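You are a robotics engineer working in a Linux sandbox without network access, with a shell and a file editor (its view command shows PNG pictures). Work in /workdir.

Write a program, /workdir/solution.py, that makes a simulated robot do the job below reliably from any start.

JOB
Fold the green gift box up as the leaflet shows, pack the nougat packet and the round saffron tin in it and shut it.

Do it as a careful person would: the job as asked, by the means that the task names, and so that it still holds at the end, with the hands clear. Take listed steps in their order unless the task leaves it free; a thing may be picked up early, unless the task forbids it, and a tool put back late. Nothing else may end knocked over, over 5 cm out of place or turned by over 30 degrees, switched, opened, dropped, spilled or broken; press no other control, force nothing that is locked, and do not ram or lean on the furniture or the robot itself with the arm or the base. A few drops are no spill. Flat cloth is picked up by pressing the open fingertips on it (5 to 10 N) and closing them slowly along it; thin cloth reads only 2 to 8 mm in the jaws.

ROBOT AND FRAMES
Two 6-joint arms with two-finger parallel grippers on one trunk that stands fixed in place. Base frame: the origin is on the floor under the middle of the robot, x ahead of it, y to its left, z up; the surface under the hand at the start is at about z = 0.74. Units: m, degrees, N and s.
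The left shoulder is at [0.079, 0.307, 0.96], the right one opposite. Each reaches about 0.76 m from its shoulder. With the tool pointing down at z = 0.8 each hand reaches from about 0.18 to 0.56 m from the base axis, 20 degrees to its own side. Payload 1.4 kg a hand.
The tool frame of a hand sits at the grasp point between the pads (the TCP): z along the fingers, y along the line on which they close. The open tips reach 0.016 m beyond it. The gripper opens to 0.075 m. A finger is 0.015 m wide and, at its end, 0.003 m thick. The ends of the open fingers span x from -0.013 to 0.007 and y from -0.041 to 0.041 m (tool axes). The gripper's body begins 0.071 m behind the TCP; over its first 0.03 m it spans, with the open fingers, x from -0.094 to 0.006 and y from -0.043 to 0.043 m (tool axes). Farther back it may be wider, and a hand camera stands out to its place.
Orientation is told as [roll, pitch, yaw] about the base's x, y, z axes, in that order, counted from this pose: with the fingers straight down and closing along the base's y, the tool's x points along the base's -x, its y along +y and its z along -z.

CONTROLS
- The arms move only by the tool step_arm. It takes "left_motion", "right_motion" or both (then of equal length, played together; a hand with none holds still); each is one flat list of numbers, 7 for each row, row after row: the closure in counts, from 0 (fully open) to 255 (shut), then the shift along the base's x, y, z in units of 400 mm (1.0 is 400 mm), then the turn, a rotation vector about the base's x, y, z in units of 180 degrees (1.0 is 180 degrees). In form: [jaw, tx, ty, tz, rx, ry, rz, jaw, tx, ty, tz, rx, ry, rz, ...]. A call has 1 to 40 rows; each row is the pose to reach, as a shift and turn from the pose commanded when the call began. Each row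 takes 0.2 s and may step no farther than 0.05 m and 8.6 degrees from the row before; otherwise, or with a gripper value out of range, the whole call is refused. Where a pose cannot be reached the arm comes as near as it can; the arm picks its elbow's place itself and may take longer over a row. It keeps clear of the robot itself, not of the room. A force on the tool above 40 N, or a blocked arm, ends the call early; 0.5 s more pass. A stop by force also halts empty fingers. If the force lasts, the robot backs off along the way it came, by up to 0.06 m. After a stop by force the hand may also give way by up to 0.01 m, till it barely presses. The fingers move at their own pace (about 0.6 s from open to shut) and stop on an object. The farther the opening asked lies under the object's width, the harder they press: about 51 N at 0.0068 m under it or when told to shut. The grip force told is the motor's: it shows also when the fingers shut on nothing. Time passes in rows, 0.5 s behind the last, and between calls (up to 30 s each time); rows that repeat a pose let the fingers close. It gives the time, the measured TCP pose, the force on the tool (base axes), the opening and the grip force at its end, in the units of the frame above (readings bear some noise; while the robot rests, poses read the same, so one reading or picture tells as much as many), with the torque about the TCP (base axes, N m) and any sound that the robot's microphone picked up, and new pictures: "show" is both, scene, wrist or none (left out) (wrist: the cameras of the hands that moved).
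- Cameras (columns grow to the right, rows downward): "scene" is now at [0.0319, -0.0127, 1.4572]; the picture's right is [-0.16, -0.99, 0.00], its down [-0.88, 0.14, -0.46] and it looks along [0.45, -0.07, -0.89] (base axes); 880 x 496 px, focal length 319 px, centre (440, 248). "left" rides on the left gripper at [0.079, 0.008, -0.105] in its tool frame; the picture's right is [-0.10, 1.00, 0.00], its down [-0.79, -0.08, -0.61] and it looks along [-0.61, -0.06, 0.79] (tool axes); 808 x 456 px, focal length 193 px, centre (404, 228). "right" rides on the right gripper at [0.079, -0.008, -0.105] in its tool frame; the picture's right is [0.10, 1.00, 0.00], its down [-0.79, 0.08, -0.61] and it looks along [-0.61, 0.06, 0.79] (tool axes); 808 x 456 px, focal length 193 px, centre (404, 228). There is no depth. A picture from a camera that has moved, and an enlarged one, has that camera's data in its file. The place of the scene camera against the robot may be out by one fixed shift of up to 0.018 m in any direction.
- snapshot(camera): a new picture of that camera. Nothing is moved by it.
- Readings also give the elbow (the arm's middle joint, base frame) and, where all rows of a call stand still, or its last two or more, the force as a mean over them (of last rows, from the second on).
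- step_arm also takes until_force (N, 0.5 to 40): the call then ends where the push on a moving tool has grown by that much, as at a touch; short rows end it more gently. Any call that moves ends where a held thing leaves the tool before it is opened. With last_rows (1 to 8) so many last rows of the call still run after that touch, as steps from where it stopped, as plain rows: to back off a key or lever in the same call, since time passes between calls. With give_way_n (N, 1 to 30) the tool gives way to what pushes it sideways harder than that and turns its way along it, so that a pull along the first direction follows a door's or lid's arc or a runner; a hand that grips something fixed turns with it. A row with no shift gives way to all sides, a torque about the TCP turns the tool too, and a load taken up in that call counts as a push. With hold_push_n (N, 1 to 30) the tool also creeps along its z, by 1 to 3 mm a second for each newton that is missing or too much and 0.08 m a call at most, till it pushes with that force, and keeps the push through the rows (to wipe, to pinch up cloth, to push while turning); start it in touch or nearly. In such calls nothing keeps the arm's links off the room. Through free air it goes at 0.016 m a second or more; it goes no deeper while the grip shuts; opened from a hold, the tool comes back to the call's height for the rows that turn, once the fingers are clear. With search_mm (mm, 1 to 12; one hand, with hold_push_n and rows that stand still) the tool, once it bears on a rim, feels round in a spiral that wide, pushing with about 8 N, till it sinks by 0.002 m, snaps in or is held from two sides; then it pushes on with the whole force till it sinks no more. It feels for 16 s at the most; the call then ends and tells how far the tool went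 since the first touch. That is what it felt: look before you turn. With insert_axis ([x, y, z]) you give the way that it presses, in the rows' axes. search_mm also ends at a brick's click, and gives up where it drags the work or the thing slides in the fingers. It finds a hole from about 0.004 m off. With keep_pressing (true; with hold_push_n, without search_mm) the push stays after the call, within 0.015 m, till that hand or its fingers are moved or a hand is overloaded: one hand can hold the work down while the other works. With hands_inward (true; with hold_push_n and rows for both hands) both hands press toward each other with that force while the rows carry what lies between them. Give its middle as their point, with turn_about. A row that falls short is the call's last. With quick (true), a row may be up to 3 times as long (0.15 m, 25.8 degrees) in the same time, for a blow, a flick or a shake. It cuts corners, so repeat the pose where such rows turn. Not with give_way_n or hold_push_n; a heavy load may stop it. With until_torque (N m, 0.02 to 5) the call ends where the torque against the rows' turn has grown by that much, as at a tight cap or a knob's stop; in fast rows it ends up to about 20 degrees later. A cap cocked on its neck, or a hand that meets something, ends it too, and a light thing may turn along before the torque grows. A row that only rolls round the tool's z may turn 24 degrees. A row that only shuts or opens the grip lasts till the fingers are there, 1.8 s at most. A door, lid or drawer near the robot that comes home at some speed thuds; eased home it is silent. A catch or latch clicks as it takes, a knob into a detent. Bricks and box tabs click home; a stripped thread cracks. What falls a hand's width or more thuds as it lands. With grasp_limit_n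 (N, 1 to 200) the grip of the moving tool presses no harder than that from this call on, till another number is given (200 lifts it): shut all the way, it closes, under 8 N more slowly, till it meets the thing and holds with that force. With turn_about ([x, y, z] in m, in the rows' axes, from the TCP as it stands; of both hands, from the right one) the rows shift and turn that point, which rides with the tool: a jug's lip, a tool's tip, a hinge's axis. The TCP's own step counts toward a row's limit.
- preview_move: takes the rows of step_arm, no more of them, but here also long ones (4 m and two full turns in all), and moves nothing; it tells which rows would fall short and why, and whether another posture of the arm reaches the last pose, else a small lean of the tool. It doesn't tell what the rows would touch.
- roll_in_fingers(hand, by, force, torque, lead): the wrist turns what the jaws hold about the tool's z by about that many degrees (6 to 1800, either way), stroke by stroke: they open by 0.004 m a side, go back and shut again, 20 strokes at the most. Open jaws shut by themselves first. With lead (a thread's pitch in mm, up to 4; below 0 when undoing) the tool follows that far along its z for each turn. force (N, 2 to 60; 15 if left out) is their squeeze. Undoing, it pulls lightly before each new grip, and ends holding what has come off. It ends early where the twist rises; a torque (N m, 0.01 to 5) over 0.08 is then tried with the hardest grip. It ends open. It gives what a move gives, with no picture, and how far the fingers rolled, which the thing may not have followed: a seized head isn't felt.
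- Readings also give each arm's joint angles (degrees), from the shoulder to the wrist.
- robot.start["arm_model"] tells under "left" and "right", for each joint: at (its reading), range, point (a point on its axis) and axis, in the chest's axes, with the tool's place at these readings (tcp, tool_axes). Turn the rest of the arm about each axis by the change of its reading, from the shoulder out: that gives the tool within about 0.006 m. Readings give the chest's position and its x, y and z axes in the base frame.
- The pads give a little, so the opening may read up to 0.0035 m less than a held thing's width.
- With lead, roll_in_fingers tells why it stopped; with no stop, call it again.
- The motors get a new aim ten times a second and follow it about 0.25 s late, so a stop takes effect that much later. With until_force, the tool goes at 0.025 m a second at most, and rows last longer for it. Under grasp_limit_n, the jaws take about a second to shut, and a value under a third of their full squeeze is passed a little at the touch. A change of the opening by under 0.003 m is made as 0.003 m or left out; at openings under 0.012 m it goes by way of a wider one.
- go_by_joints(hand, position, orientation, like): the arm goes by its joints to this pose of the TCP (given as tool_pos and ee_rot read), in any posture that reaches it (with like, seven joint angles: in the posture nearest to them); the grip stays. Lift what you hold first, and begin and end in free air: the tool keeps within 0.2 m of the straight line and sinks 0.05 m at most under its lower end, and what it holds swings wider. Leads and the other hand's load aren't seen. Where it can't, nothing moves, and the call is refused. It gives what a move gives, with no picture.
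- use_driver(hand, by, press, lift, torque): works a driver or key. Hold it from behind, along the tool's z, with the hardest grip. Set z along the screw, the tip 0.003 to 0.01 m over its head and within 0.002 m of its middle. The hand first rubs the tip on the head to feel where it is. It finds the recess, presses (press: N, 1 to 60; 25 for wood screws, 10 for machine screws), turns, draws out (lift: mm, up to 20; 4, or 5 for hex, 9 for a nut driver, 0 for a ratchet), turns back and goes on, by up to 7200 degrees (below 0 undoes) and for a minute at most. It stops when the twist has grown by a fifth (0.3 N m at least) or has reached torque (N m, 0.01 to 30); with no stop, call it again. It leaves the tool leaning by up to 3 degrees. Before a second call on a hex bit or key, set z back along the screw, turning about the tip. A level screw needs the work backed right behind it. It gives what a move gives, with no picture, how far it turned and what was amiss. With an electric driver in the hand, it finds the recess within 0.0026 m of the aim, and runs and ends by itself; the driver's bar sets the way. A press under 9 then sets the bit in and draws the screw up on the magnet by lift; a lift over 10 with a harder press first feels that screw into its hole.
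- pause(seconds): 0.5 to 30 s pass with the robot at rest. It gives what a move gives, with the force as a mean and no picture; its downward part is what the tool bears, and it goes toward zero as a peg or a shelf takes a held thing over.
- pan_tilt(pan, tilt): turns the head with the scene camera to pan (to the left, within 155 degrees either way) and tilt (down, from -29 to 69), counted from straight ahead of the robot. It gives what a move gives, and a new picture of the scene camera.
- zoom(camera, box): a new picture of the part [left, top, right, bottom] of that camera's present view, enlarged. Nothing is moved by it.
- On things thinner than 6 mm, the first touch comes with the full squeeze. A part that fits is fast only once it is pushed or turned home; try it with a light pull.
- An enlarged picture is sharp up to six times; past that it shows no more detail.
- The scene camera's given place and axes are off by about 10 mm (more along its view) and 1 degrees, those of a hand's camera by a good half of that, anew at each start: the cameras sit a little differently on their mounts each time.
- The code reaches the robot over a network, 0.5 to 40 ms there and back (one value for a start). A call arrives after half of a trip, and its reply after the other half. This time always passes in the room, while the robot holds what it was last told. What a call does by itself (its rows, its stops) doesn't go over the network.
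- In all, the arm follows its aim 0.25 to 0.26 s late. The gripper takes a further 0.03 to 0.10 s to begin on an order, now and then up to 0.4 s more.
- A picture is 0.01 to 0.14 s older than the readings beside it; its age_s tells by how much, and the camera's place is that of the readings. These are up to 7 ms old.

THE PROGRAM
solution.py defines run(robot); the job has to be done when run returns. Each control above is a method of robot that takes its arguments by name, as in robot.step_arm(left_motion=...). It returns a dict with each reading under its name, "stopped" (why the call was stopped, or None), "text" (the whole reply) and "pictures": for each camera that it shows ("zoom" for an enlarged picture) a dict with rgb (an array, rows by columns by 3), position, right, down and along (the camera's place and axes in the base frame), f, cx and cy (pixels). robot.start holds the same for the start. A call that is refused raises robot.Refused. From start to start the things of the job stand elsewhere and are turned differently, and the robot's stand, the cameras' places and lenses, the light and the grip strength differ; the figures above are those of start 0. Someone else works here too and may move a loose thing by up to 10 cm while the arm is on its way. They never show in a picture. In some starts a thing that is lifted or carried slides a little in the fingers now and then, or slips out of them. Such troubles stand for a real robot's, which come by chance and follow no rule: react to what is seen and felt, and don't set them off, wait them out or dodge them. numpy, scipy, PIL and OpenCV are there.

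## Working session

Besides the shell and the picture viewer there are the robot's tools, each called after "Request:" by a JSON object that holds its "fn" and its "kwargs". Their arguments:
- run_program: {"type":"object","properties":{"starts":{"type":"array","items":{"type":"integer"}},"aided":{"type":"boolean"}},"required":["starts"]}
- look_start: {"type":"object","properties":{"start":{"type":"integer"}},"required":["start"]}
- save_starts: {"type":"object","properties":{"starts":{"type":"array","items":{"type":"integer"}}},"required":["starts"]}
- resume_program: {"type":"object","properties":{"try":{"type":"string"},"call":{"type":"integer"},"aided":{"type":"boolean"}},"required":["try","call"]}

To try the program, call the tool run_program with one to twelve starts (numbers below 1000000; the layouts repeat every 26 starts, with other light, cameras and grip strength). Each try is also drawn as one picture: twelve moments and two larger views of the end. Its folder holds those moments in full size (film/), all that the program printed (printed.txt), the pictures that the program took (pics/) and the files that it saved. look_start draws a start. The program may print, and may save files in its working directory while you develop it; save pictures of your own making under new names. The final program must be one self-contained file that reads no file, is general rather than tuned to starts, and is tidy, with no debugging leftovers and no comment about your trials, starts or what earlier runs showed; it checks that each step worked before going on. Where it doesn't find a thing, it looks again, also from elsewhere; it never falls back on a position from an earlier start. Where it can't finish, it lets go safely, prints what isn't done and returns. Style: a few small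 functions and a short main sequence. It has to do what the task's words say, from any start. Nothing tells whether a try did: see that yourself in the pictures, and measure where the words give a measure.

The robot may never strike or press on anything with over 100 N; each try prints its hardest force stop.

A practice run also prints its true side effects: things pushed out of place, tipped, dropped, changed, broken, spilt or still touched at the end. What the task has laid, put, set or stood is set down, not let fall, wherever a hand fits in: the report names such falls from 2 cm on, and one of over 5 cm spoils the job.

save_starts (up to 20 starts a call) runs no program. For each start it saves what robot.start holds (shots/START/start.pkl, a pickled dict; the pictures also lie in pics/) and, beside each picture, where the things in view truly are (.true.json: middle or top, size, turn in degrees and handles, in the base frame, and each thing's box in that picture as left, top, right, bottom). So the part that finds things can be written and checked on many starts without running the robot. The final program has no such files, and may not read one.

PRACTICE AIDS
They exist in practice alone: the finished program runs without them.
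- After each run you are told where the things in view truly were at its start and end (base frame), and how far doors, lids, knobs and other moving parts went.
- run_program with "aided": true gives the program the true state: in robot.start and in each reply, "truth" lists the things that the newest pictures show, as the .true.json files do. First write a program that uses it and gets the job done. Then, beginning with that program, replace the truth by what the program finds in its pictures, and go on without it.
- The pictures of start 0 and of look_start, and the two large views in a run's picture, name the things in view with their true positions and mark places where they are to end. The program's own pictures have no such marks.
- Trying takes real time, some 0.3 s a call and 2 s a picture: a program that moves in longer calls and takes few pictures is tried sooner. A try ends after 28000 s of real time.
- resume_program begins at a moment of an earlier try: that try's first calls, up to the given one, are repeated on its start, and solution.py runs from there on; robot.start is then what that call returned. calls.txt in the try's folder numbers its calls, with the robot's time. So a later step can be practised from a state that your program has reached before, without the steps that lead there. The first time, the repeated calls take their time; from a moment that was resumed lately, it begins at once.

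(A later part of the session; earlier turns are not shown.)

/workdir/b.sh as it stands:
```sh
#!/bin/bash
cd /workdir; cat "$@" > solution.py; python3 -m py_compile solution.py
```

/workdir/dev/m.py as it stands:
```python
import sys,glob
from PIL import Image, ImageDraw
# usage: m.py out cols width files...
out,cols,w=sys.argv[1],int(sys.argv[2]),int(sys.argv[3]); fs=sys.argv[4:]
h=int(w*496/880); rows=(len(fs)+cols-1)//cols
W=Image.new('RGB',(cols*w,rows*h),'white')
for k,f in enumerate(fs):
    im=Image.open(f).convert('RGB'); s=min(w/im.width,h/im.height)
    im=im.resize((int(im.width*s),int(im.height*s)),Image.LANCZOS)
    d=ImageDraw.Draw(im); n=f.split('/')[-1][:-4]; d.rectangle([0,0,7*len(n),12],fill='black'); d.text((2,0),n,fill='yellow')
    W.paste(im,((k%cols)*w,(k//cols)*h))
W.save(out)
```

```bash
cd /workdir; ls runs/004*/ ; cat > dev/kin.py <<'EOF'
import numpy as np, pickle
from scipy.spatial.transform import Rotation as Rot
R0 = np.diag([-1., 1., -1.])
def rpy(r=0, p=0, y=0): return Rot.from_euler('xyz', [r, p, y], degrees=True).as_matrix() @ R0
def rotv(R): return Rot.from_matrix(R).as_rotvec()
def expv(v): return Rot.from_rotvec(v).as_matrix()
np.set_printoptions(precision=4, suppress=True, linewidth=200)
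class Kin:
    def __init__(s, start, h):
        m = start['arm_model'][h]; k = [0, 1, 3, 4, 5, 6]
        s.c = np.array(start['chest position'])
        s.at = np.radians(m['at'])[k]; s.rng = np.radians(m['range'])[k]
        s.pt = np.array(m['point'])[k] + s.c; s.ax = np.array(m['axis'])[k]; s.ax /= np.linalg.norm(s.ax, axis=1)[:, None]
        s.tcp = np.array(m['tcp']) + s.c; s.R = Rot.from_matrix(np.array(m['tool_axes']).T).as_matrix()
    def fk(s, q):
        R = np.eye(3); t = np.zeros(3); A = []; P = []
        for i in range(6):
            A.append(R @ s.ax[i]); P.append(R @ s.pt[i] + t)
            E = expv(s.ax[i] * (q[i] - s.at[i]))
            t = t + R @ (s.pt[i] - E @ s.pt[i]); R = R @ E
        p = R @ s.tcp + t; A = np.array(A); P = np.array(P)
        return p, R @ s.R, np.vstack([np.cross(A, p - P).T, A.T]), P
    def ik(s, p, R, q=None, n=60):
        q = s.at.copy() if q is None else q.copy()
        W = np.array([1, 1, 1, .2, .2, .2])
        for i in range(n):
            a, B, J, _ = s.fk(q)
            e = np.r_[p - a, rotv(R @ B.T)] * W
            if np.linalg.norm(e) < 1e-5: break
            J = J * W[:, None]
            d = np.linalg.solve(J.T @ J + 1e-4 * np.eye(6), J.T @ e)
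            q = np.clip(q + d * min(1, 0.4 / np.abs(d).max()), s.rng[:, 0], s.rng[:, 1])
        return q, np.linalg.norm(e)
if __name__ == '__main__':
    st = pickle.load(open('shots/0/start.pkl', 'rb'))
    for h, q, p, r in [('left', [17.3, 12.2, 98.1, 70.0, 89.9, 16.8], [0.3264, 0.2033, 0.9492], [0,.3,-.5]), ('left', [7.0, 8.3, 125.6, 13.0, 13.1, 32.8], [0.3313, 0.0982, 1.0005], [-79,-1,.1]), ('right', [32.5, -14.2, 159.7, -55.2, 53.1, 0.3], [0.3017, -0.0273, 1.0035], [66.4,-89.6,3])]:
        K = Kin(st, h); a, B, J, P = K.fk(np.radians(q)); print((a - p) * 1000, np.degrees(rotv(B @ rpy(*r).T)))
    for s in range(4):
      st = pickle.load(open(f'shots/{s}/start.pkl', 'rb'))
      for h in ['left', 'right']:
        K = Kin(st, h); a, B, J, P = K.fk(np.radians([0, 0, 90, 90, 90, 0])); print(s,h, a, P.ravel()); print(J[3:].T.round(2).ravel(), B.round(2).ravel())
EOF
python3 dev/kin.py
```

```text
calls.txt
film
film.png
grip.pkl
pics
printed.txt
solution.py
[0.0627 0.1835 0.2709] [-0.0058  0.0166 -0.0065]
[-0.211   0.0225 -0.0061] [-0.0511  0.0204 -0.0518]
[-0.1654 -0.2171 -0.407 ] [-0.0358  0.1361 -0.0104]
0 left [0.2811 0.3001 1.0439] [0.0601 0.3001 0.9193 0.0801 0.3    0.9602 0.0801 0.3    1.2242 0.3251 0.3    1.2842 0.3646 0.3001 1.2102 0.3251 0.3001 1.1749]
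[ 0.  0. -1.  0.  1.  0.  0.  1.  0.  0.  1.  0.  1. -0.  0.  0. -0.  1.] [-1.  0. -0.  0.  1.  0.  0.  0. -1.]
0 right [ 0.2811 -0.2999  1.0439] [ 0.0601 -0.2999  0.9193  0.0801 -0.2998  0.9602  0.0801 -0.2998  1.2242  0.3251 -0.2998  1.2842  0.3647 -0.2999  1.2102  0.3252 -0.2999  1.1749]
[ 0.  0.  1.  0.  1.  0.  0.  1. -0.  0.  1.  0. -1.  0.  0. -0. -0. -1.] [-1.  0. -0.  0.  1. -0.  0. -0. -1.]
1 left [0.281  0.3    1.0437] [0.06   0.3    0.9191 0.08   0.3    0.96   0.08   0.2999 1.224  0.325  0.2999 1.284  0.3645 0.2999 1.21   0.325  0.3    1.1747]
[ 0.  0. -1.  0.  1.  0.  0.  1. -0.  0.  1.  0.  1. -0. -0.  0. -0.  1.] [-1.  0. -0.  0.  1.  0.  0.  0. -1.]
1 right [ 0.281  -0.3     1.0437] [ 0.06   -0.3     0.9191  0.08   -0.2999  0.96    0.08   -0.2999  1.224   0.325  -0.3     1.284   0.3646 -0.2999  1.21    0.325  -0.3     1.1747]
[ 0.  0.  1. -0.  1.  0. -0.  1.  0. -0.  1.  0. -1. -0.  0. -0. -0. -1.] [-1. -0. -0. -0.  1. -0.  0. -0. -1.]
2 left [0.2812 0.2999 1.0436] [0.0602 0.3    0.9189 0.0802 0.3    0.9598 0.0802 0.2999 1.2238 0.3252 0.3    1.2838 0.3647 0.3    1.2098 0.3252 0.3    1.1745]
[ 0.  0. -1.  0.  1.  0.  0.  1. -0.  0.  1. -0.  1. -0.  0. -0.  0.  1.] [-1. -0.  0. -0.  1. -0. -0. -0. -1.]
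2 right [ 0.2812 -0.3     1.0435] [ 0.0602 -0.3     0.9189  0.0802 -0.3     0.9598  0.0802 -0.3     1.2238  0.3252 -0.3     1.2839  0.3647 -0.3     1.2099  0.3252 -0.3     1.1746]
[ 0.  0.  1.  0.  1.  0.  0.  1.  0.  0.  1. -0. -1.  0. -0.  0.  0. -1.] [-1.  0.  0.  0.  1.  0. -0.  0. -1.]
3 left [0.2807 0.2999 1.0437] [0.0597 0.2999 0.9191 0.0797 0.2999 0.96   0.0797 0.2999 1.224  0.3247 0.2999 1.284  0.3642 0.2999 1.21   0.3247 0.2999 1.1747]
[ 0.  0. -1.  0.  1.  0.  0.  1. -0.  0.  1.  0.  1. -0. -0. -0.  0.  1.] [-1.  0. -0.  0.  1. -0.  0. -0. -1.]
3 right [ 0.2807 -0.3001  1.0438] [ 0.0597 -0.3001  0.9191  0.0797 -0.3001  0.96    0.0797 -0.3001  1.224   0.3247 -0.3001  1.284   0.3642 -0.3001  1.21    0.3247 -0.3001  1.1747]
[ 0.  0.  1.  0.  1.  0.  0.  1. -0.  0.  1. -0. -1.  0. -0.  0. -0. -1.] [-1.  0.  0.  0.  1. -0. -0. -0. -1.]
```

```bash
cd /workdir; python3 - <<'EOF'
s=open('dev/kin.py').read().split("if __name__")[0]
open('dev/lib1.py','w').write(s+'''
import cv2
HANDS = ('left', 'right')
def RX(a): return expv([np.radians(a), 0, 0])
def RY(a): return expv([0, np.radians(a), 0])
def RZ(a): return expv([0, 0, np.radians(a)])
def proj(c, p):
    q = (np.array(p) - c['position']) @ np.array([c['right'], c['down'], c['along']]).T
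    return np.stack([c['cx'] + c['f'] * q[..., 0] / q[..., 2], c['cy'] + c['f'] * q[..., 1] / q[..., 2]], -1)
def qread(r, h): return np.radians(np.delete(r[h + '_joint angles'], 2))
class Arms:
    def __init__(s, robot):
        s.r = robot; s.last = robot.start; s.log = []
        s.K = {h: Kin(robot.start, h) for h in HANDS}
        s.p = {h: np.array(robot.start[h + '_tool_pos']) for h in HANDS}
        s.R = {h: rpy(*robot.start[h + '_ee_rot']) for h in HANDS}
        s.q = {h: qread(robot.start, h) for h in HANDS}
        s.j = {h: 0 for h in HANDS}
    def path(s, h, p, R, joint, step, turn):
        K = s.K[h]; p = np.array(p, float)
        if joint:
            q, e = K.ik(p, R, s.q[h])
            if e > 1e-3: q, e = K.ik(p, R, np.radians([0, 30, 80, 30, 90, 0]))
            assert e < 1e-3, (h, p, np.degrees(q), e)
            for n in range(1, 80):
                P = [K.fk(s.q[h] + (q - s.q[h]) * i / n)[:2] for i in range(n + 1)]
                if all(np.linalg.norm(a[0] - b[0]) < step and np.degrees(np.linalg.norm(rotv(a[1] @ b[1].T))) < turn for a, b in zip(P, P[1:])): break
            s.q[h] = q
            return P[1:]
        w = rotv(R @ s.R[h].T)
        n = max(1, int(np.ceil(np.linalg.norm(p - s.p[h]) / step)), int(np.ceil(np.degrees(np.linalg.norm(w)) / turn)))
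        P = [(s.p[h] + (p - s.p[h]) * i / n, expv(w * i / n) @ s.R[h]) for i in range(1, n + 1)]
        for a, B in P:
            s.q[h], e = K.ik(a, B, s.q[h]); assert e < 1e-3, (h, a, np.degrees(s.q[h]), e)
        return P
    def go(s, joint=False, step=0.04, turn=8, hold=1, **kw):
        tg = {h: kw.pop(h) for h in HANDS if h in kw}
        P = {h: [(a, B, j) for a, B in s.path(h, p, R, joint, step, turn)] for h, (p, R, j) in tg.items()}
        return s.play(P, hold, **kw)
    def play(s, P, hold=1, quiet=False, **kw):
        n = max(map(len, P.values())) + hold
        for k in range(0, n, 40):
            a = dict(kw)
            for h in P:
                rows = (P[h] + [P[h][-1]] * n)[k:min(n, k + 40)]
                a[h + '_motion'] = [float(x) for p, R, j in rows for x in [j, *((p - s.p[h]) / 0.4), *(rotv(R @ s.R[h].T) / np.pi)]]
                s.p[h], s.R[h], s.j[h] = rows[-1]
            s.last = r = s.r.step_arm(**a)
        for h in P:
            s.q[h], e = s.K[h].ik(s.p[h], s.R[h], qread(r, h))
            if not quiet: print(h[0], 'cmd', s.p[h], 'err', ((np.array(r[h + '_tool_pos']) - s.p[h]) * 1000).round(1), 'dq', np.degrees(qread(r, h) - s.q[h]).round(1), 'F', r[h + '_ft_force'], r['stopped'] or '', 't', r['clock'])
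        extra = [l for l in r['text'].split('\\n') if not l.startswith(('clock', 'left_', 'right_', 'chest', 'head', 'left joints', 'right joints'))]
        if extra: print(extra)
        s.log.append(({h: s.q[h].copy() for h in HANDS}, {k: v for k, v in r.items()}))
        return r
''')
EOF
cat > dev/e2.py <<'EOF'
def run(robot):
    A = Arms(robot)
    c = robot.start['pictures']['scene']
    C = np.array(c['position']); out=[]
    p = np.array([0.30, 0.02, 1.02])
    z = np.array([0, -1., 0]); mid = p - 0.04*z
    v = (C - mid); v -= z * (v @ z); v /= np.linalg.norm(v)
    z = RZ(25)@z;  mid = p - 0.04*z
    v = (C - mid); v -= z * (v @ z); v /= np.linalg.norm(v)
    for name, R, j in [('side', np.array([np.cross(v, z), v, z]).T, 255), ('top', np.array([v, np.cross(z, v), z]).T, 255), ('topo', np.array([v, np.cross(z, v), z]).T, 0)]:
        r = A.go(left=(p, R, j), hold=4, joint=True)
        u = proj(c, mid - 0.02 * z)
        zz = robot.zoom(camera='scene', box=[int(u[0]-100), int(u[1]-75), int(u[0]+100), int(u[1]+75)])
        out.append((name, zz['pictures']['zoom'], r['left_tool_pos'], r['left_ee_rot']))
    pickle.dump(out, open('grip.pkl', 'wb'))
    print(robot.preview_move(left_motion=[0,0,0,0,0,0,0])['text'])
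    print(robot.preview_move(left_motion=[0,2,0,0,0,0,0])['text'])
    A.go(left=([0.35, 0.05, 0.85], rpy(0,0,0), 255), joint=True)
    for z in [0.78, 0.77, 0.76, 0.755, 0.75, 0.745, 0.74, 0.735, 0.74, 0.75, 0.76, 0.77]:
        A.go(left=([0.35, 0.05, z], rpy(0,0,0), 255), step=0.02)
    for d in [1,1,1,1,1,1,-1,-1,-1,-1,-1,-1]:
        A.go(left=(A.p['left']+[0.002*d,0.002*d,0], rpy(0,0,0), 255), step=0.02, hold=0)
    pickle.dump(A.log, open('log.pkl', 'wb'))
EOF
./b.sh dev/lib1.py dev/e2.py; python3 - <<'EOF'
import sys; sys.path.insert(0,'/workdir')
import pickle, solution as S, numpy as np
class Fake:
    def __init__(s): s.start=pickle.load(open('/workdir/shots/0/start.pkl','rb'))
    def __getattr__(s,n): return lambda **k: dict(s.start, pictures={'zoom':0}, text='')
import io,contextlib,os
os.chdir('/tmp')
with contextlib.redirect_stdout(io.StringIO()): S.run(Fake())
print('ok')
EOF
```

```text
Traceback (most recent call last):
  File "<stdin>", line 8, in <module>
  File "/workdir/solution.py", line 99, in run
    r = A.go(left=(p, R, j), hold=4, joint=True)
  File "/workdir/solution.py", line 71, in go
    P = {h: [(a, B, j) for a, B in s.path(h, p, R, joint, step, turn)] for h, (p, R, j) in tg.items()}
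                                   ~~~~~~^^^^^^^^^^^^^^^^^^^^^^^^^^^^
  File "/workdir/solution.py", line 57, in path
    assert e < 1e-3, (h, p, np.degrees(q), e)
           ^^^^^^^^
AssertionError: ('left', array([0.3 , 0.02, 1.02]), array([  47.0758,   -1.4142,  169.0134,  -77.602 ,   72.079 , -118.    ]), np.float64(0.00867273340840096))
```

```bash
cd /workdir; sed -i 's/np.array(\[v, np.cross(z, v), z\])/np.array([-v, np.cross(z, -v), z])/g' dev/e2.py; ./b.sh dev/lib1.py dev/e2.py; cat > dev/dry.py <<'EOF'
import sys; sys.path.insert(0,'/workdir')
import pickle, solution as S, numpy as np
class Fake:
    def __init__(s): s.start=pickle.load(open('/workdir/shots/0/start.pkl','rb'))
    def __getattr__(s,n): return lambda **k: dict(s.start, pictures={'zoom':0}, text='')
import io,contextlib,os
os.chdir('/tmp')
with contextlib.redirect_stdout(io.StringIO()): S.run(Fake())
print('ok')
EOF
python3 dev/dry.py
```

```text
Traceback (most recent call last):
  File "/workdir/dev/dry.py", line 8, in <module>
    with contextlib.redirect_stdout(io.StringIO()): S.run(Fake())
                                                    ~~~~~^^^^^^^^
  File "/workdir/solution.py", line 99, in run
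    r = A.go(left=(p, R, j), hold=4, joint=True)
  File "/workdir/solution.py", line 71, in go
    P = {h: [(a, B, j) for a, B in s.path(h, p, R, joint, step, turn)] for h, (p, R, j) in tg.items()}
                                   ~~~~~~^^^^^^^^^^^^^^^^^^^^^^^^^^^^
  File "/workdir/solution.py", line 57, in path
    assert e < 1e-3, (h, p, np.degrees(q), e)
           ^^^^^^^^
AssertionError: ('left', array([0.3 , 0.02, 1.02]), array([  47.0758,   -1.4142,  169.0134,  -77.602 ,   72.079 , -118.    ]), np.float64(0.00867273340840096))
```

```bash
cd /workdir; sed -i "s/np.array(\[np.cross(v, z), v, z\])/np.array([np.cross(-v, z), -v, z])/; s/np.array(\[-v, np.cross(z, -v), z\])/np.array([v, np.cross(z, v), z])/g" dev/e2.py; ./b.sh dev/lib1.py dev/e2.py; python3 dev/dry.py 2>&1 | tail -1
```

```text
AssertionError: ('left', array([0.3 , 0.02, 1.02]), array([ 31.1887,  12.2145, 163.6221, -85.7769,  56.1777, 118.    ]), np.float64(0.1127066595264261))
```

```bash
cd /workdir; sed -i "s/np.array(\[v, np.cross(z, v), z\])/np.array([-v, np.cross(z, -v), z])/g" dev/e2.py; ./b.sh dev/lib1.py dev/e2.py; python3 dev/dry.py 2>&1 | tail -1
```

```text
ok
```

Request:
{"fn": "run_program", "kwargs": {"starts": [0]}}

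```text
start 0: the program ran to its end; ended at 34 s after 33 calls; force stops 0; side effects: none; picture: runs/005_start0/film.png
truly, at the start (base frame, m): green gift box middle [0.345, 0.05, 0.741], turned -90.0 degrees; nougat packet middle [0.385, -0.315, 0.756], turned -75.0 degrees; green gift box inside top [0.349, 0.05, 0.743], turned -90.0 degrees; round saffron tin middle [0.296, -0.338, 0.756], turned -75.0 degrees; sweets board middle [0.339, -0.327, 0.744], turned -75.0 degrees; green gift box left inner wall middle [0.345, 0.238, 0.741], turned to 0.0 degrees (shut 90.0, open 0.0); green gift box left wall top middle [0.345, 0.206, 0.741], turned to 0.0 degrees (shut 90.0, open 0.0); green gift box right inner wall middle [0.345, -0.138, 0.741], turned to 0.0 degrees (shut 90.0, open 0.0); green gift box left outer wall middle [0.345, 0.173, 0.741], turned to -0.0 degrees (shut 90.0, open 0.0); green gift box right wall top middle [0.345, -0.106, 0.741], turned to 0.0 degrees (shut 90.0, open 0.0); green gift box left front ear middle [0.26, 0.165, 0.741], turned to -0.0 degrees (shut 90.0, open 0.0); green gift box right outer wall middle [0.345, -0.073, 0.741], turned to -0.0 degrees (shut 90.0, open 0.0); green gift box left back ear middle [0.43, 0.165, 0.741], turned to 0.0 degrees (shut 90.0, open 0.0); green gift box right back ear middle [0.43, -0.065, 0.741], turned to 0.0 degrees (shut 90.0, open 0.0); green gift box right front ear middle [0.26, -0.065, 0.741], turned to -0.0 degrees (shut 90.0, open 0.0); green gift box right lid wing middle [0.516, -0.054, 0.741], turned to 0.0 degrees (shut 90.0, open 0.0)
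truly, at the end (base frame, m): green gift box middle [0.345, 0.05, 0.742], turned -90.0 degrees; nougat packet middle [0.385, -0.315, 0.756], turned -75.0 degrees; green gift box inside top [0.349, 0.05, 0.743], turned -90.0 degrees; round saffron tin middle [0.296, -0.338, 0.756], turned -75.0 degrees; green gift box back wall middle [0.431, 0.05, 0.742], turned to -0.0 degrees (shut 90.0, open 0.0); green gift box front wall middle [0.259, 0.05, 0.742], turned to 0.0 degrees (shut 90.0, open 0.0); green gift box left outer wall middle [0.345, 0.173, 0.742], turned to 0.0 degrees (shut 90.0, open 0.0); green gift box right outer wall middle [0.345, -0.073, 0.742], turned to 0.0 degrees (shut 90.0, open 0.0); green gift box left back ear middle [0.43, 0.165, 0.742], turned to 0.0 degrees (shut 90.0, open 0.0); green gift box left front ear middle [0.26, 0.165, 0.742], turned to 0.0 degrees (shut 90.0, open 0.0); green gift box right back ear middle [0.43, -0.065, 0.742], turned to 0.0 degrees (shut 90.0, open 0.0); green gift box right front ear middle [0.26, -0.065, 0.742], turned to 0.0 degrees (shut 90.0, open 0.0); green gift box left wall top middle [0.345, 0.206, 0.742], turned to -0.0 degrees (shut 90.0, open 0.0); green gift box right wall top middle [0.345, -0.106, 0.742], turned to -0.0 degrees (shut 90.0, open 0.0); green gift box lid middle [0.515, 0.05, 0.741], turned to 0.0 degrees (shut 90.0, open 0.0); green gift box left inner wall middle [0.345, 0.238, 0.742], turned to 0.0 degrees (shut 90.0, open 0.0)
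truly, parts that move: green gift box left inner wall turns from 90 (shut) to 0 (open) degrees: 0 at the start, 0 to 0 on the way, 0 at the end; green gift box left wall top turns from 90 (shut) to 0 (open) degrees: 0 at the start, 0 to 0 on the way, -0 at the end; green gift box right inner wall turns from 90 (shut) to 0 (open) degrees: 0 at the start, 0 to 0 on the way, -0 at the end; green gift box left outer wall turns from 90 (shut) to 0 (open) degrees: -0 at the start, -0 to -0 on the way, 0 at the end; green gift box right wall top turns from 90 (shut) to 0 (open) degrees: 0 at the start, 0 to 0 on the way, -0 at the end; green gift box left front ear turns from 90 (shut) to 0 (open) degrees: -0 at the start, -0 to -0 on the way, 0 at the end; green gift box right outer wall turns from 90 (shut) to 0 (open) degrees: -0 at the start, -0 to -0 on the way, 0 at the end; green gift box left back ear turns from 90 (shut) to 0 (open) degrees: 0 at the start, 0 to 0 on the way, 0 at the end
t 15.7
l cmd [0.35 0.05 0.77] err [ 0.1 -5.   9.7] dq [ 0.4 -1.5 -0.   0.3 -0.5 -0.4] F [-1.5, -0.2, 0.9]  t 16.6
l cmd [0.35 0.05 0.76] err [ 0.5 -5.6  8.2] dq [ 0.4 -1.1 -0.2  0.2 -0.5 -0.4] F [-0.2, -0.8, 0.9]  t 17.6
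l cmd [0.35  0.05  0.755] err [ 1.6 -6.2  9.6] dq [ 0.4 -1.3 -0.4  0.3 -0.5 -0.4] F [-1.0, -0.6, 1.2]  t 18.5
l cmd [0.35 0.05 0.75] err [ 1.4 -6.4 10. ] dq [ 0.4 -1.4 -0.3  0.4 -0.5 -0.4] F [0.0, -0.4, 0.9]  t 19.4
l cmd [0.35  0.05  0.745] err [ 2.  -6.3 13.7] dq [ 0.4 -1.9 -0.4  0.9 -0.5 -0.3] F [0.0, 0.3, 5.3]  t 20.3
l cmd [0.35 0.05 0.74] err [ 1.9 -6.3 18.5] dq [ 0.4 -2.6 -0.5  1.7 -0.5 -0.3] F [-2.3, 0.5, 8.4]  t 21.2
l cmd [0.35  0.05  0.735] err [ 1.9 -6.3 23.3] dq [ 0.4 -3.2 -0.6  2.3 -0.5 -0.3] F [-2.3, 2.0, 10.0]  t 22.1
l cmd [0.35 0.05 0.74] err [ 2.  -6.3 18.5] dq [ 0.4 -2.6 -0.5  1.7 -0.5 -0.3] F [-2.2, 0.5, 7.3]  t 23.0
l cmd [0.35 0.05 0.75] err [ 2.  -6.3  8.9] dq [ 0.4 -1.2 -0.3  0.1 -0.5 -0.3] F [0.0, -0.1, 4.5]  t 23.9
l cmd [0.35 0.05 0.76] err [ 1.4 -6.2 -0.4] dq [ 0.4 -0.  -0.  -1.2 -0.5 -0.3] F [-0.3, 0.4, 1.0]  t 24.9
l cmd [0.35 0.05 0.77] err [-5.  -0.8 -9. ] dq [ 0.4  1.2  0.4 -0.8 -0.5 -0.2] F [-0.7, -0.1, -1.4]  t 25.8
l cmd [0.352 0.052 0.77 ] err [-6.7 -2.3 -8.8] dq [ 0.7  1.1  0.5 -0.8 -0.5  0. ] F [-0.2, -1.0, -0.6]  t 26.5
l cmd [0.354 0.054 0.77 ] err [-6.3 -1.2 -8.9] dq [ 0.4  1.   0.6 -0.8 -0.5  0.4] F [-0.5, -0.3, -0.8]  t 27.2
l cmd [0.356 0.056 0.77 ] err [-7.4 -0.9 -8.5] dq [ 0.5  1.   0.7 -0.7 -0.5  0.6] F [-0.1, 0.3, -0.7]  t 27.9
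l cmd [0.358 0.058 0.77 ] err [-7.6 -0.3 -8.1] dq [ 0.4  0.9  0.8 -0.6 -0.5  0.6] F [-0.7, 1.0, -1.0]  t 28.6
l cmd [0.36 0.06 0.77] err [-7.2 -0.4 -7.9] dq [ 0.4  0.8  0.9 -0.7 -0.5  0.6] F [-1.4, 0.2, -1.2]  t 29.3
l cmd [0.362 0.062 0.77 ] err [-7.8 -0.3 -7.7] dq [ 0.5  0.7  1.1 -0.7 -0.5  0.6] F [-1.3, -1.3, -1.0]  t 30.1
l cmd [0.36 0.06 0.77] err [-6.   1.2 -7.6] dq [ 0.2  0.7  0.9 -0.7 -0.5  0.2] F [0.3, -0.9, -1.8]  t 30.8
l cmd [0.358 0.058 0.77 ] err [-4.5  2.2 -7.6] dq [-0.1  0.8  0.7 -0.6 -0.5 -0.2] F [-1.2, 1.6, -0.9]  t 31.5
l cmd [0.356 0.056 0.77 ] err [-3.   3.7 -7.7] dq [-0.4  0.9  0.5 -0.5 -0.5 -0.5] F [0.7, -0.4, -0.8]  t 32.2
l cmd [0.354 0.054 0.77 ] err [-2.9  2.9 -7.6] dq [-0.3  0.9  0.4 -0.5 -0.5 -0.6] F [0.6, -1.1, -0.9]  t 32.9
l cmd [0.352 0.052 0.77 ] err [-1.9  3.2 -7.5] dq [-0.3  1.   0.2 -0.5 -0.5 -0.7] F [1.3, 0.6, -0.5]  t 33.6
l cmd [0.35 0.05 0.77] err [-1.5  2.9 -7.3] dq [-0.4  1.1  0.1 -0.4 -0.5 -0.6] F [1.4, -0.5, -0.7]  t 34.3
```

```bash
cd /workdir; cat > dev/g.py <<'EOF'
import pickle,glob,cv2,numpy as np,sys
sys.path.insert(0,'dev'); from kin import *
d=sorted(glob.glob('runs/*'))[-1]; out=[]
for name,c,p,r in pickle.load(open(d+'/grip.pkl','rb')):
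    R=rpy(*r); s=0.00025
    a=np.arange(-0.1,0.1,s); z=np.arange(-0.14,0.03,s)
    A,Z=np.meshgrid(a,z,indexing='ij')
    X=np.array(p)+Z[...,None]*R[:,2]+A[...,None]*(R[:,0] if name=='side' else R[:,1])
    Q=(X-c['position'])@np.array([c['right'],c['down'],c['along']]).T
    o=cv2.remap(c['rgb'][...,::-1].copy(),(c['cx']+c['f']*Q[...,0]/Q[...,2]).astype('f'),(c['cy']+c['f']*Q[...,1]/Q[...,2]).astype('f'),cv2.INTER_CUBIC)
    o=(255*(o/255)**0.6).astype('uint8')
    for k in range(0,800,40): o[k,::3]=(0,255,255) if k!=400 else (0,0,255)
    for k in range(0,680,40): o[::3,k]=(0,255,255) if k!=560 else (0,0,255)
    out.append(o)
cv2.imwrite('pics/a.png',np.hstack(out))
EOF
python3 dev/g.py; cat $(ls -d runs/* | tail -1)/printed.txt | head -12 | cut -c1-900
```

```text
l cmd [0.3  0.02 1.02] err [ 8.6  0.8 -4.3] dq [-0.7  1.4 -0.9  0.4  0.5 -0.6] F [2.0, -0.6, -0.6]  t 4.4
l cmd [0.3  0.02 1.02] err [ 2.4 -2.   5.7] dq [-0.2  0.5 -0.6 -1.  -0.3  0.4] F [2.6, -0.7, 0.4]  t 8.2
l cmd [0.3  0.02 1.02] err [ 1.8 -1.7  3.5] dq [-0.2  0.4 -0.6 -0.3 -0.4  0.4] F [2.1, -0.5, -1.4]  t 10.1
every row is in reach
left hand would fall short: row 1 (row 1: the arm is stretched; short by 0.363 m and 0.0 degrees; no clear posture reaches the last pose from here)
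l cmd [0.35 0.05 0.85] err [-3.3 -2.9  2.8] dq [ 0.5 -1.2  1.3 -1.1 -0.5 -0.7] F [-2.6, 2.4, -0.7]  t 14.2
l cmd [0.35 0.05 0.78] err [ 0.6 -5.2  9.3] dq [ 0.4 -1.1 -0.5  0.6 -0.5 -0.4] F [0.1, -0.1, 0.4]  t 15.7
l cmd [0.35 0.05 0.77] err [ 0.1 -5.   9.7] dq [ 0.4 -1.5 -0.   0.3 -0.5 -0.4] F [-1.5, -0.2, 0.9]  t 16.6
l cmd [0.35 0.05 0.76] err [ 0.5 -5.6  8.2] dq [ 0.4 -1.1 -0.2  0.2 -0.5 -0.4] F [-0.2, -0.8, 0.9]  t 17.6
l cmd [0.35  0.05  0.755] err [ 1.6 -6.2  9.6] dq [ 0.4 -1.3 -0.4  0.3 -0.5 -0.4] F [-1.0, -0.6, 1.2]  t 18.5
l cmd [0.35 0.05 0.75] err [ 1.4 -6.4 10. ] dq [ 0.4 -1.4 -0.3  0.4 -0.5 -0.4] F [0.0, -0.4, 0.9]  t 19.4
l cmd [0.35  0.05  0.745] err [ 2.  -6.3 13.7] dq [ 0.4 -1.9 -0.4  0.9 -0.5 -0.3] F [0.0, 0.3, 5.3]  t 20.3
```

View /workdir/pics/a.png

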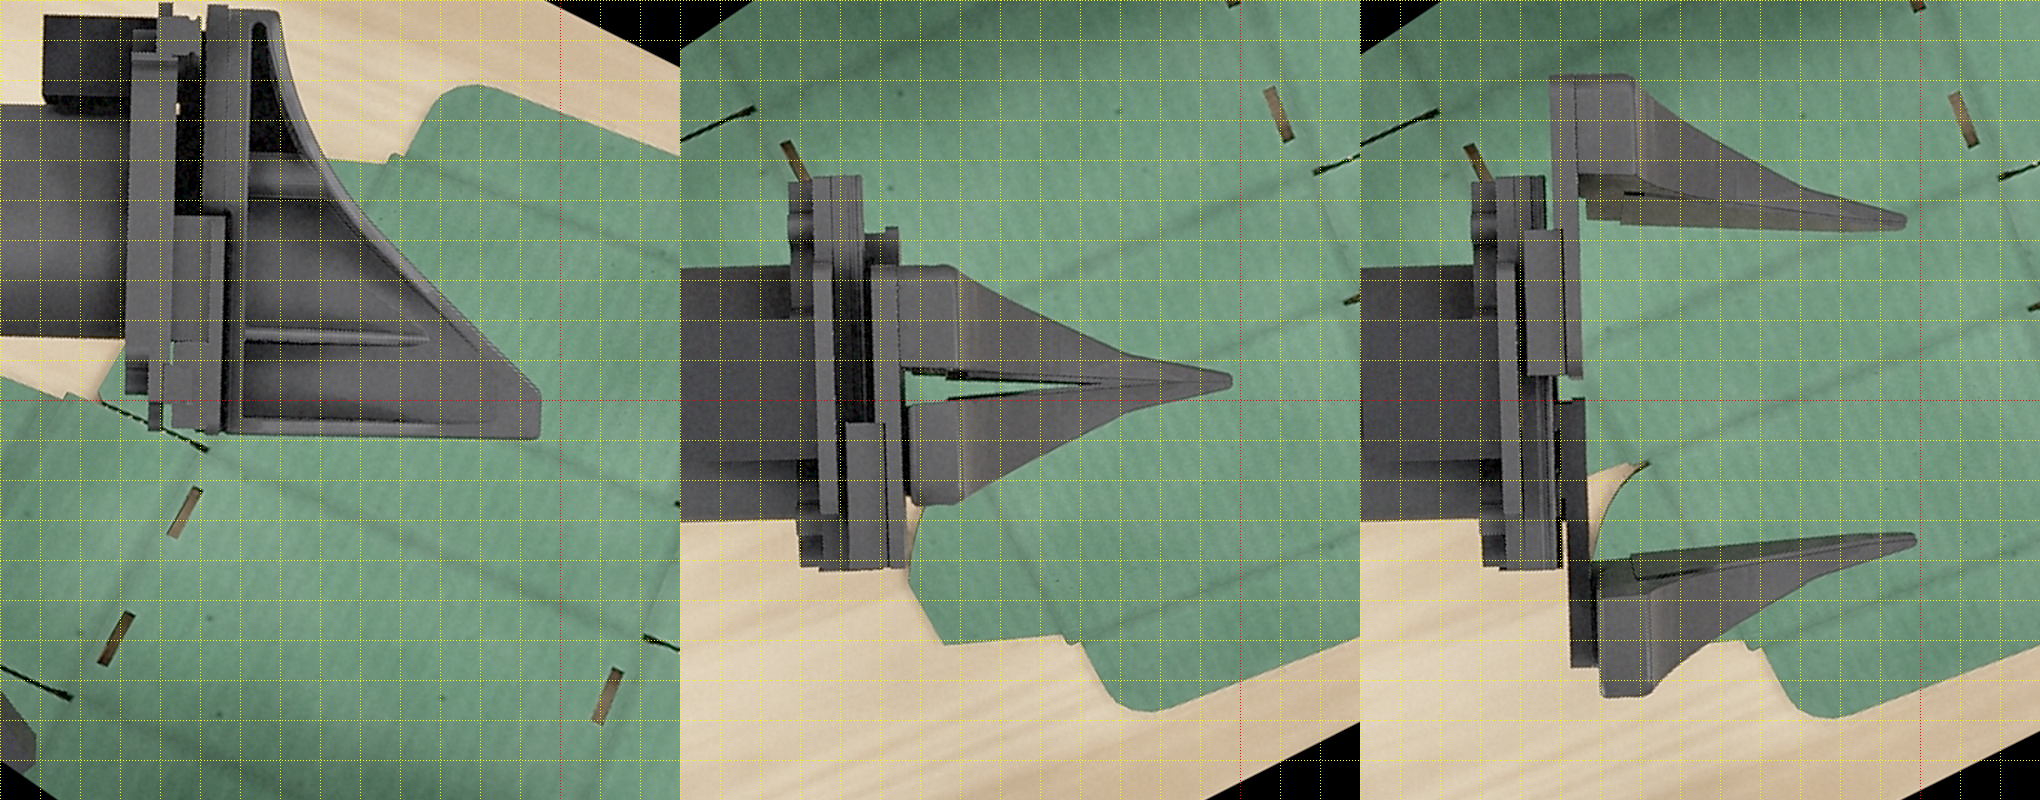

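```bash
cd /workdir; cat > dev/e3.py <<'EOF'
def run(robot):
    A = Arms(robot); rng = np.random.default_rng(1)
    b = [t for t in robot.start['truth'] if t['name'] == 'green gift box'][0]['centre'] if 'truth' in robot.start else [0.345, 0.05]
    A.go(left=([0.25,0.35,0.95], rpy(), 255), right=([0.25,-0.35,0.95], rpy(), 255), joint=True, quiet=True)
    robot.pan_tilt(pan=np.degrees(np.arctan2(b[1], b[0])), tilt=62)
    A.log.append((None, robot.snapshot(camera='scene')))
    for h, sg in (('left', 1), ('right', -1)):
        n = 0
        while n < 16:
            p = np.array([b[0] + rng.uniform(-0.12, 0.12), b[1] + sg * rng.uniform(-0.05, 0.2), rng.uniform(0.83, 0.92)])
            R = RX(-sg * rng.uniform(-10, 45)) @ RY(rng.uniform(-35, 20)) @ RZ(-sg * rng.uniform(-40, 130)) @ R0
            q, e = A.K[h].ik(p, R, A.q[h])
            if e > 1e-4 or (np.abs(q - A.K[h].rng.T) < 0.1).any(): continue
            cam = p + R @ [0.079, 0, -0.105]; v = np.array([b[0] + 0.03, b[1], 0.74]) - cam
            if v @ R @ [-0.4, 0, 0.9] < 0.75 * np.linalg.norm(v): continue
            n += 1
            A.go(**{h: (p, R, 255)}, joint=True, quiet=True, show='wrist')
            for k in range(2):
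                dq = np.radians(rng.choice([-4, 4], 6)) * [1, .7, .7, 1, 1, 1]
                p2, R2 = A.K[h].fk(np.clip(q + dq, A.K[h].rng[:,0]+.02, A.K[h].rng[:,1]-.02))[:2]
                if p2[2] > 0.79: A.go(**{h: (p2, R2, 255)}, joint=True, quiet=True, step=0.02)
        A.go(**{h: ([0.25, sg*0.35, 0.95], rpy(), 255)}, joint=True, quiet=True)
    pickle.dump(A.log, open('log.pkl', 'wb'))
EOF
./b.sh dev/lib1.py dev/e3.py
```

```text
(no output)
```

Request:
{"fn": "run_program", "kwargs": {"starts": [0,6], "aided": true}}

```text
start 0: the program ran to its end; ended at 190 s after 101 calls; force stops 0; side effects: none; picture: runs/006_start0/film.png
truly, at the start (base frame, m): green gift box middle [0.345, 0.05, 0.741], turned -90.0 degrees; nougat packet middle [0.385, -0.315, 0.756], turned -75.0 degrees; green gift box inside top [0.349, 0.05, 0.743], turned -90.0 degrees; round saffron tin middle [0.296, -0.338, 0.756], turned -75.0 degrees; sweets board middle [0.339, -0.327, 0.744], turned -75.0 degrees; green gift box left inner wall middle [0.345, 0.238, 0.741], turned to 0.0 degrees (shut 90.0, open 0.0); green gift box left wall top middle [0.345, 0.206, 0.741], turned to 0.0 degrees (shut 90.0, open 0.0); green gift box right inner wall middle [0.345, -0.138, 0.741], turned to 0.0 degrees (shut 90.0, open 0.0); green gift box left outer wall middle [0.345, 0.173, 0.741], turned to -0.0 degrees (shut 90.0, open 0.0); green gift box right wall top middle [0.345, -0.106, 0.741], turned to 0.0 degrees (shut 90.0, open 0.0); green gift box left front ear middle [0.26, 0.165, 0.741], turned to -0.0 degrees (shut 90.0, open 0.0); green gift box right outer wall middle [0.345, -0.073, 0.741], turned to -0.0 degrees (shut 90.0, open 0.0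); green gift box left back ear middle [0.43, 0.165, 0.741], turned to 0.0 degrees (shut 90.0, open 0.0); green gift box right back ear middle [0.43, -0.065, 0.741], turned to 0.0 degrees (shut 90.0, open 0.0); green gift box right front ear middle [0.26, -0.065, 0.741], turned to -0.0 degrees (shut 90.0, open 0.0); green gift box right lid wing middle [0.516, -0.054, 0.741], turned to 0.0 degrees (shut 90.0, open 0.0)
truly, at the end (base frame, m): green gift box middle [0.345, 0.05, 0.741], turned -90.0 degrees; nougat packet middle [0.385, -0.315, 0.756], turned -75.0 degrees; green gift box inside top [0.349, 0.05, 0.743], turned -90.0 degrees; round saffron tin middle [0.296, -0.338, 0.756], turned -75.0 degrees; sweets board middle [0.339, -0.327, 0.744], turned -75.0 degrees; green gift box left inner wall middle [0.345, 0.238, 0.741], turned to 0.0 degrees (shut 90.0, open 0.0); green gift box left wall top middle [0.345, 0.206, 0.741], turned to 0.0 degrees (shut 90.0, open 0.0); green gift box left front ear middle [0.26, 0.165, 0.741], turned to -0.0 degrees (shut 90.0, open 0.0); green gift box left outer wall middle [0.345, 0.173, 0.741], turned to -0.0 degrees (shut 90.0, open 0.0); green gift box right inner wall middle [0.345, -0.138, 0.741], turned to 0.0 degrees (shut 90.0, open 0.0); green gift box left back ear middle [0.43, 0.165, 0.741], turned to 0.0 degrees (shut 90.0, open 0.0); green gift box right wall top middle [0.345, -0.106, 0.741], turned to 0.0 degrees (shut 90.0, open 0.0); green gift box right front ear middle [0.26, -0.065, 0.741], turned to -0.0 degrees (shut 90.0, open 0.0); green gift box right outer wall middle [0.345, -0.073, 0.741], turned to -0.0 degrees (shut 90.0, open 0.0); green gift box front wall middle [0.259, 0.05, 0.741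], turned to 0.0 degrees (shut 90.0, open 0.0); green gift box left lid wing middle [0.516, 0.153, 0.741], turned to 0.0 degrees (shut 90.0, open 0.0)
truly, parts that move: green gift box left inner wall turns from 90 (shut) to 0 (open) degrees: 0 at the start, 0 to 0 on the way, 0 at the end; green gift box left wall top turns from 90 (shut) to 0 (open) degrees: 0 at the start, 0 to 0 on the way, 0 at the end; green gift box right inner wall turns from 90 (shut) to 0 (open) degrees: 0 at the start, 0 to 0 on the way, 0 at the end; green gift box left outer wall turns from 90 (shut) to 0 (open) degrees: -0 at the start, -0 to -0 on the way, -0 at the end; green gift box right wall top turns from 90 (shut) to 0 (open) degrees: 0 at the start, 0 to 0 on the way, 0 at the end; green gift box left front ear turns from 90 (shut) to 0 (open) degrees: -0 at the start, -0 to -0 on the way, -0 at the end; green gift box right outer wall turns from 90 (shut) to 0 (open) degrees: -0 at the start, -0 to -0 on the way, -0 at the end; green gift box left back ear turns from 90 (shut) to 0 (open) degrees: 0 at the start, 0 to 0 on the way, 0 at the end

start 6: the program ran to its end; ended at 185 s after 101 calls; force stops 0; side effects: none; picture: runs/006_start6/film.png
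truly, at the start (base frame, m): green gift box middle [0.345, 0.1, 0.741], turned -90.0 degrees; nougat packet middle [0.468, -0.291, 0.756], turned -55.0 degrees; green gift box inside top [0.349, 0.1, 0.743], turned -90.0 degrees; round saffron tin middle [0.391, -0.344, 0.756], turned -55.0 degrees; green gift box left inner wall middle [0.345, 0.288, 0.741], turned to 0.0 degrees (shut 90.0, open 0.0); green gift box left wall top middle [0.345, 0.256, 0.741], turned to 0.0 degrees (shut 90.0, open 0.0); green gift box left outer wall middle [0.345, 0.223, 0.741], turned to -0.0 degrees (shut 90.0, open 0.0); green gift box left back ear middle [0.43, 0.215, 0.741], turned to 0.0 degrees (shut 90.0, open 0.0); green gift box left front ear middle [0.26, 0.215, 0.741], turned to -0.0 degrees (shut 90.0, open 0.0); sweets board middle [0.428, -0.318, 0.744], turned -55.0 degrees; green gift box left lid wing middle [0.516, 0.203, 0.741], turned to 0.0 degrees (shut 90.0, open 0.0); green gift box back wall middle [0.431, 0.1, 0.741], turned to -0.0 degrees (shut 90.0, open 0.0); green gift box front wall middle [0.259, 0.1, 0.741], turned to 0.0 degrees (shut 90.0, open 0.0); green gift box lid middle [0.516, 0.1, 0.741], turned to -0.0 degrees (shut 90.0, open 0.0)
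truly, at the end (base frame, m): green gift box middle [0.345, 0.1, 0.741], turned -90.0 degrees; nougat packet middle [0.468, -0.291, 0.756], turned -55.0 degrees; green gift box inside top [0.349, 0.1, 0.743], turned -90.0 degrees; round saffron tin middle [0.391, -0.344, 0.756], turned -55.0 degrees; green gift box left inner wall middle [0.345, 0.288, 0.741], turned to 0.0 degrees (shut 90.0, open 0.0); green gift box left front ear middle [0.26, 0.215, 0.741], turned to -0.0 degrees (shut 90.0, open 0.0); green gift box left wall top middle [0.345, 0.256, 0.741], turned to 0.0 degrees (shut 90.0, open 0.0); green gift box left outer wall middle [0.345, 0.223, 0.741], turned to -0.0 degrees (shut 90.0, open 0.0); sweets board middle [0.428, -0.318, 0.744], turned -55.0 degrees; green gift box left back ear middle [0.43, 0.215, 0.741], turned to 0.0 degrees (shut 90.0, open 0.0); green gift box front wall middle [0.259, 0.1, 0.741], turned to 0.0 degrees (shut 90.0, open 0.0); green gift box right inner wall middle [0.345, -0.088, 0.741], turned to 0.0 degrees (shut 90.0, open 0.0); green gift box left lid wing middle [0.516, 0.203, 0.741], turned to 0.0 degrees (shut 90.0, open 0.0); green gift box right wall top middle [0.345, -0.056, 0.741], turned to 0.0 degrees (shut 90.0, open 0.0); green gift box back wall middle [0.431, 0.1, 0.741], turned to -0.0 degrees (shut 90.0, open 0.0); green gift box right front ear middle [0.26, -0.015, 0.741], turned to -0.0 degrees (shut 90.0, open 0.0)
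truly, parts that move: green gift box left inner wall turns from 90 (shut) to 0 (open) degrees: 0 at the start, 0 to 0 on the way, 0 at the end; green gift box left wall top turns from 90 (shut) to 0 (open) degrees: 0 at the start, 0 to 0 on the way, 0 at the end; green gift box left outer wall turns from 90 (shut) to 0 (open) degrees: -0 at the start, -0 to -0 on the way, -0 at the end; green gift box left back ear turns from 90 (shut) to 0 (open) degrees: 0 at the start, 0 to 0 on the way, 0 at the end; green gift box left front ear turns from 90 (shut) to 0 (open) degrees: -0 at the start, -0 to -0 on the way, -0 at the end; green gift box left lid wing turns from 90 (shut) to 0 (open) degrees: 0 at the start, 0 to 0 on the way, 0 at the end; green gift box back wall turns from 90 (shut) to 0 (open) degrees: -0 at the start, -0 to -0 on the way, -0 at the end; green gift box front wall turns from 90 (shut) to 0 (open) degrees: 0 at the start, 0 to 0 on the way, 0 at the end
```

```bash
cd /workdir; ls runs
```

```text
001_start0
003_start0
004_start0
005_start0
006_start0
006_start6
```

```bash
cd /workdir; python3 dev/m.py pics/a.png 4 480 $(ls runs/006_start0/pics/*_left.png | sed -n '2,9p') $(ls runs/006_start6/pics/*_right.png | sed -n '2,9p')
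cat > dev/fr.py <<'EOF'
import pickle,sys,numpy as np
sys.path.insert(0,'dev'); from lib1 import *
for d in ['runs/006_start0','runs/006_start6']:
    L=[l for l in pickle.load(open(d+'/log.pkl','rb')) if l[0]]
    for h in HANDS:
        D=[];S=[];Q=[]
        for a,b in zip(L,L[1:]):
            m=b[0][h]-a[0][h]
            if np.abs(m).max()<0.01: continue
            D.append(np.degrees(qread(b[1],h)-b[0][h])); S.append(np.degrees(qread(b[1],h)-qread(a[1],h)));Q.append(b[0][h])
        D=np.array(D);S=np.array(S);Q=np.array(Q)
        print(d,h,len(D))
        for j in range(6):
            up=S[:,j]>0.8;dn=S[:,j]<-0.8
            print('  j',j,'up %.2f+-%.2f dn %.2f+-%.2f'%(D[up,j].mean(),D[up,j].std(),D[dn,j].mean(),D[dn,j].std()))
EOF
python3 dev/fr.py
```

```text
runs/006_start0 left 49
  j 0 up -0.28+-0.23 dn 0.42+-0.29
  j 1 up -0.97+-0.39 dn 0.75+-0.53
  j 2 up -0.58+-0.32 dn 0.90+-0.29
  j 3 up -0.70+-0.34 dn 0.87+-0.40
  j 4 up -0.83+-0.17 dn 1.01+-0.27
  j 5 up -0.74+-0.35 dn 0.78+-0.36
runs/006_start0 right 49
  j 0 up -0.24+-0.18 dn 0.34+-0.23
  j 1 up -0.95+-0.36 dn 0.99+-0.28
  j 2 up -0.75+-0.27 dn 0.64+-0.52
  j 3 up -0.70+-0.43 dn 1.09+-0.30
  j 4 up -0.88+-0.20 dn 0.91+-0.30
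  j 5 up -0.66+-0.23 dn 0.73+-0.28
runs/006_start6 left 49
  j 0 up -0.35+-0.21 dn 0.40+-0.33
  j 1 up -0.87+-0.25 dn 0.95+-0.38
  j 2 up -0.58+-0.26 dn 0.90+-0.34
  j 3 up -0.78+-0.57 dn 0.63+-0.31
  j 4 up -0.75+-0.19 dn 0.85+-0.33
  j 5 up -0.60+-0.24 dn 0.73+-0.29
runs/006_start6 right 49
  j 0 up -0.23+-0.20 dn 0.06+-0.20
  j 1 up -0.93+-0.39 dn 1.22+-0.28
  j 2 up -0.71+-0.32 dn 0.80+-0.42
  j 3 up -0.68+-0.29 dn 0.83+-0.38
  j 4 up -0.90+-0.20 dn 0.90+-0.23
  j 5 up -0.99+-0.21 dn 0.75+-0.25
```

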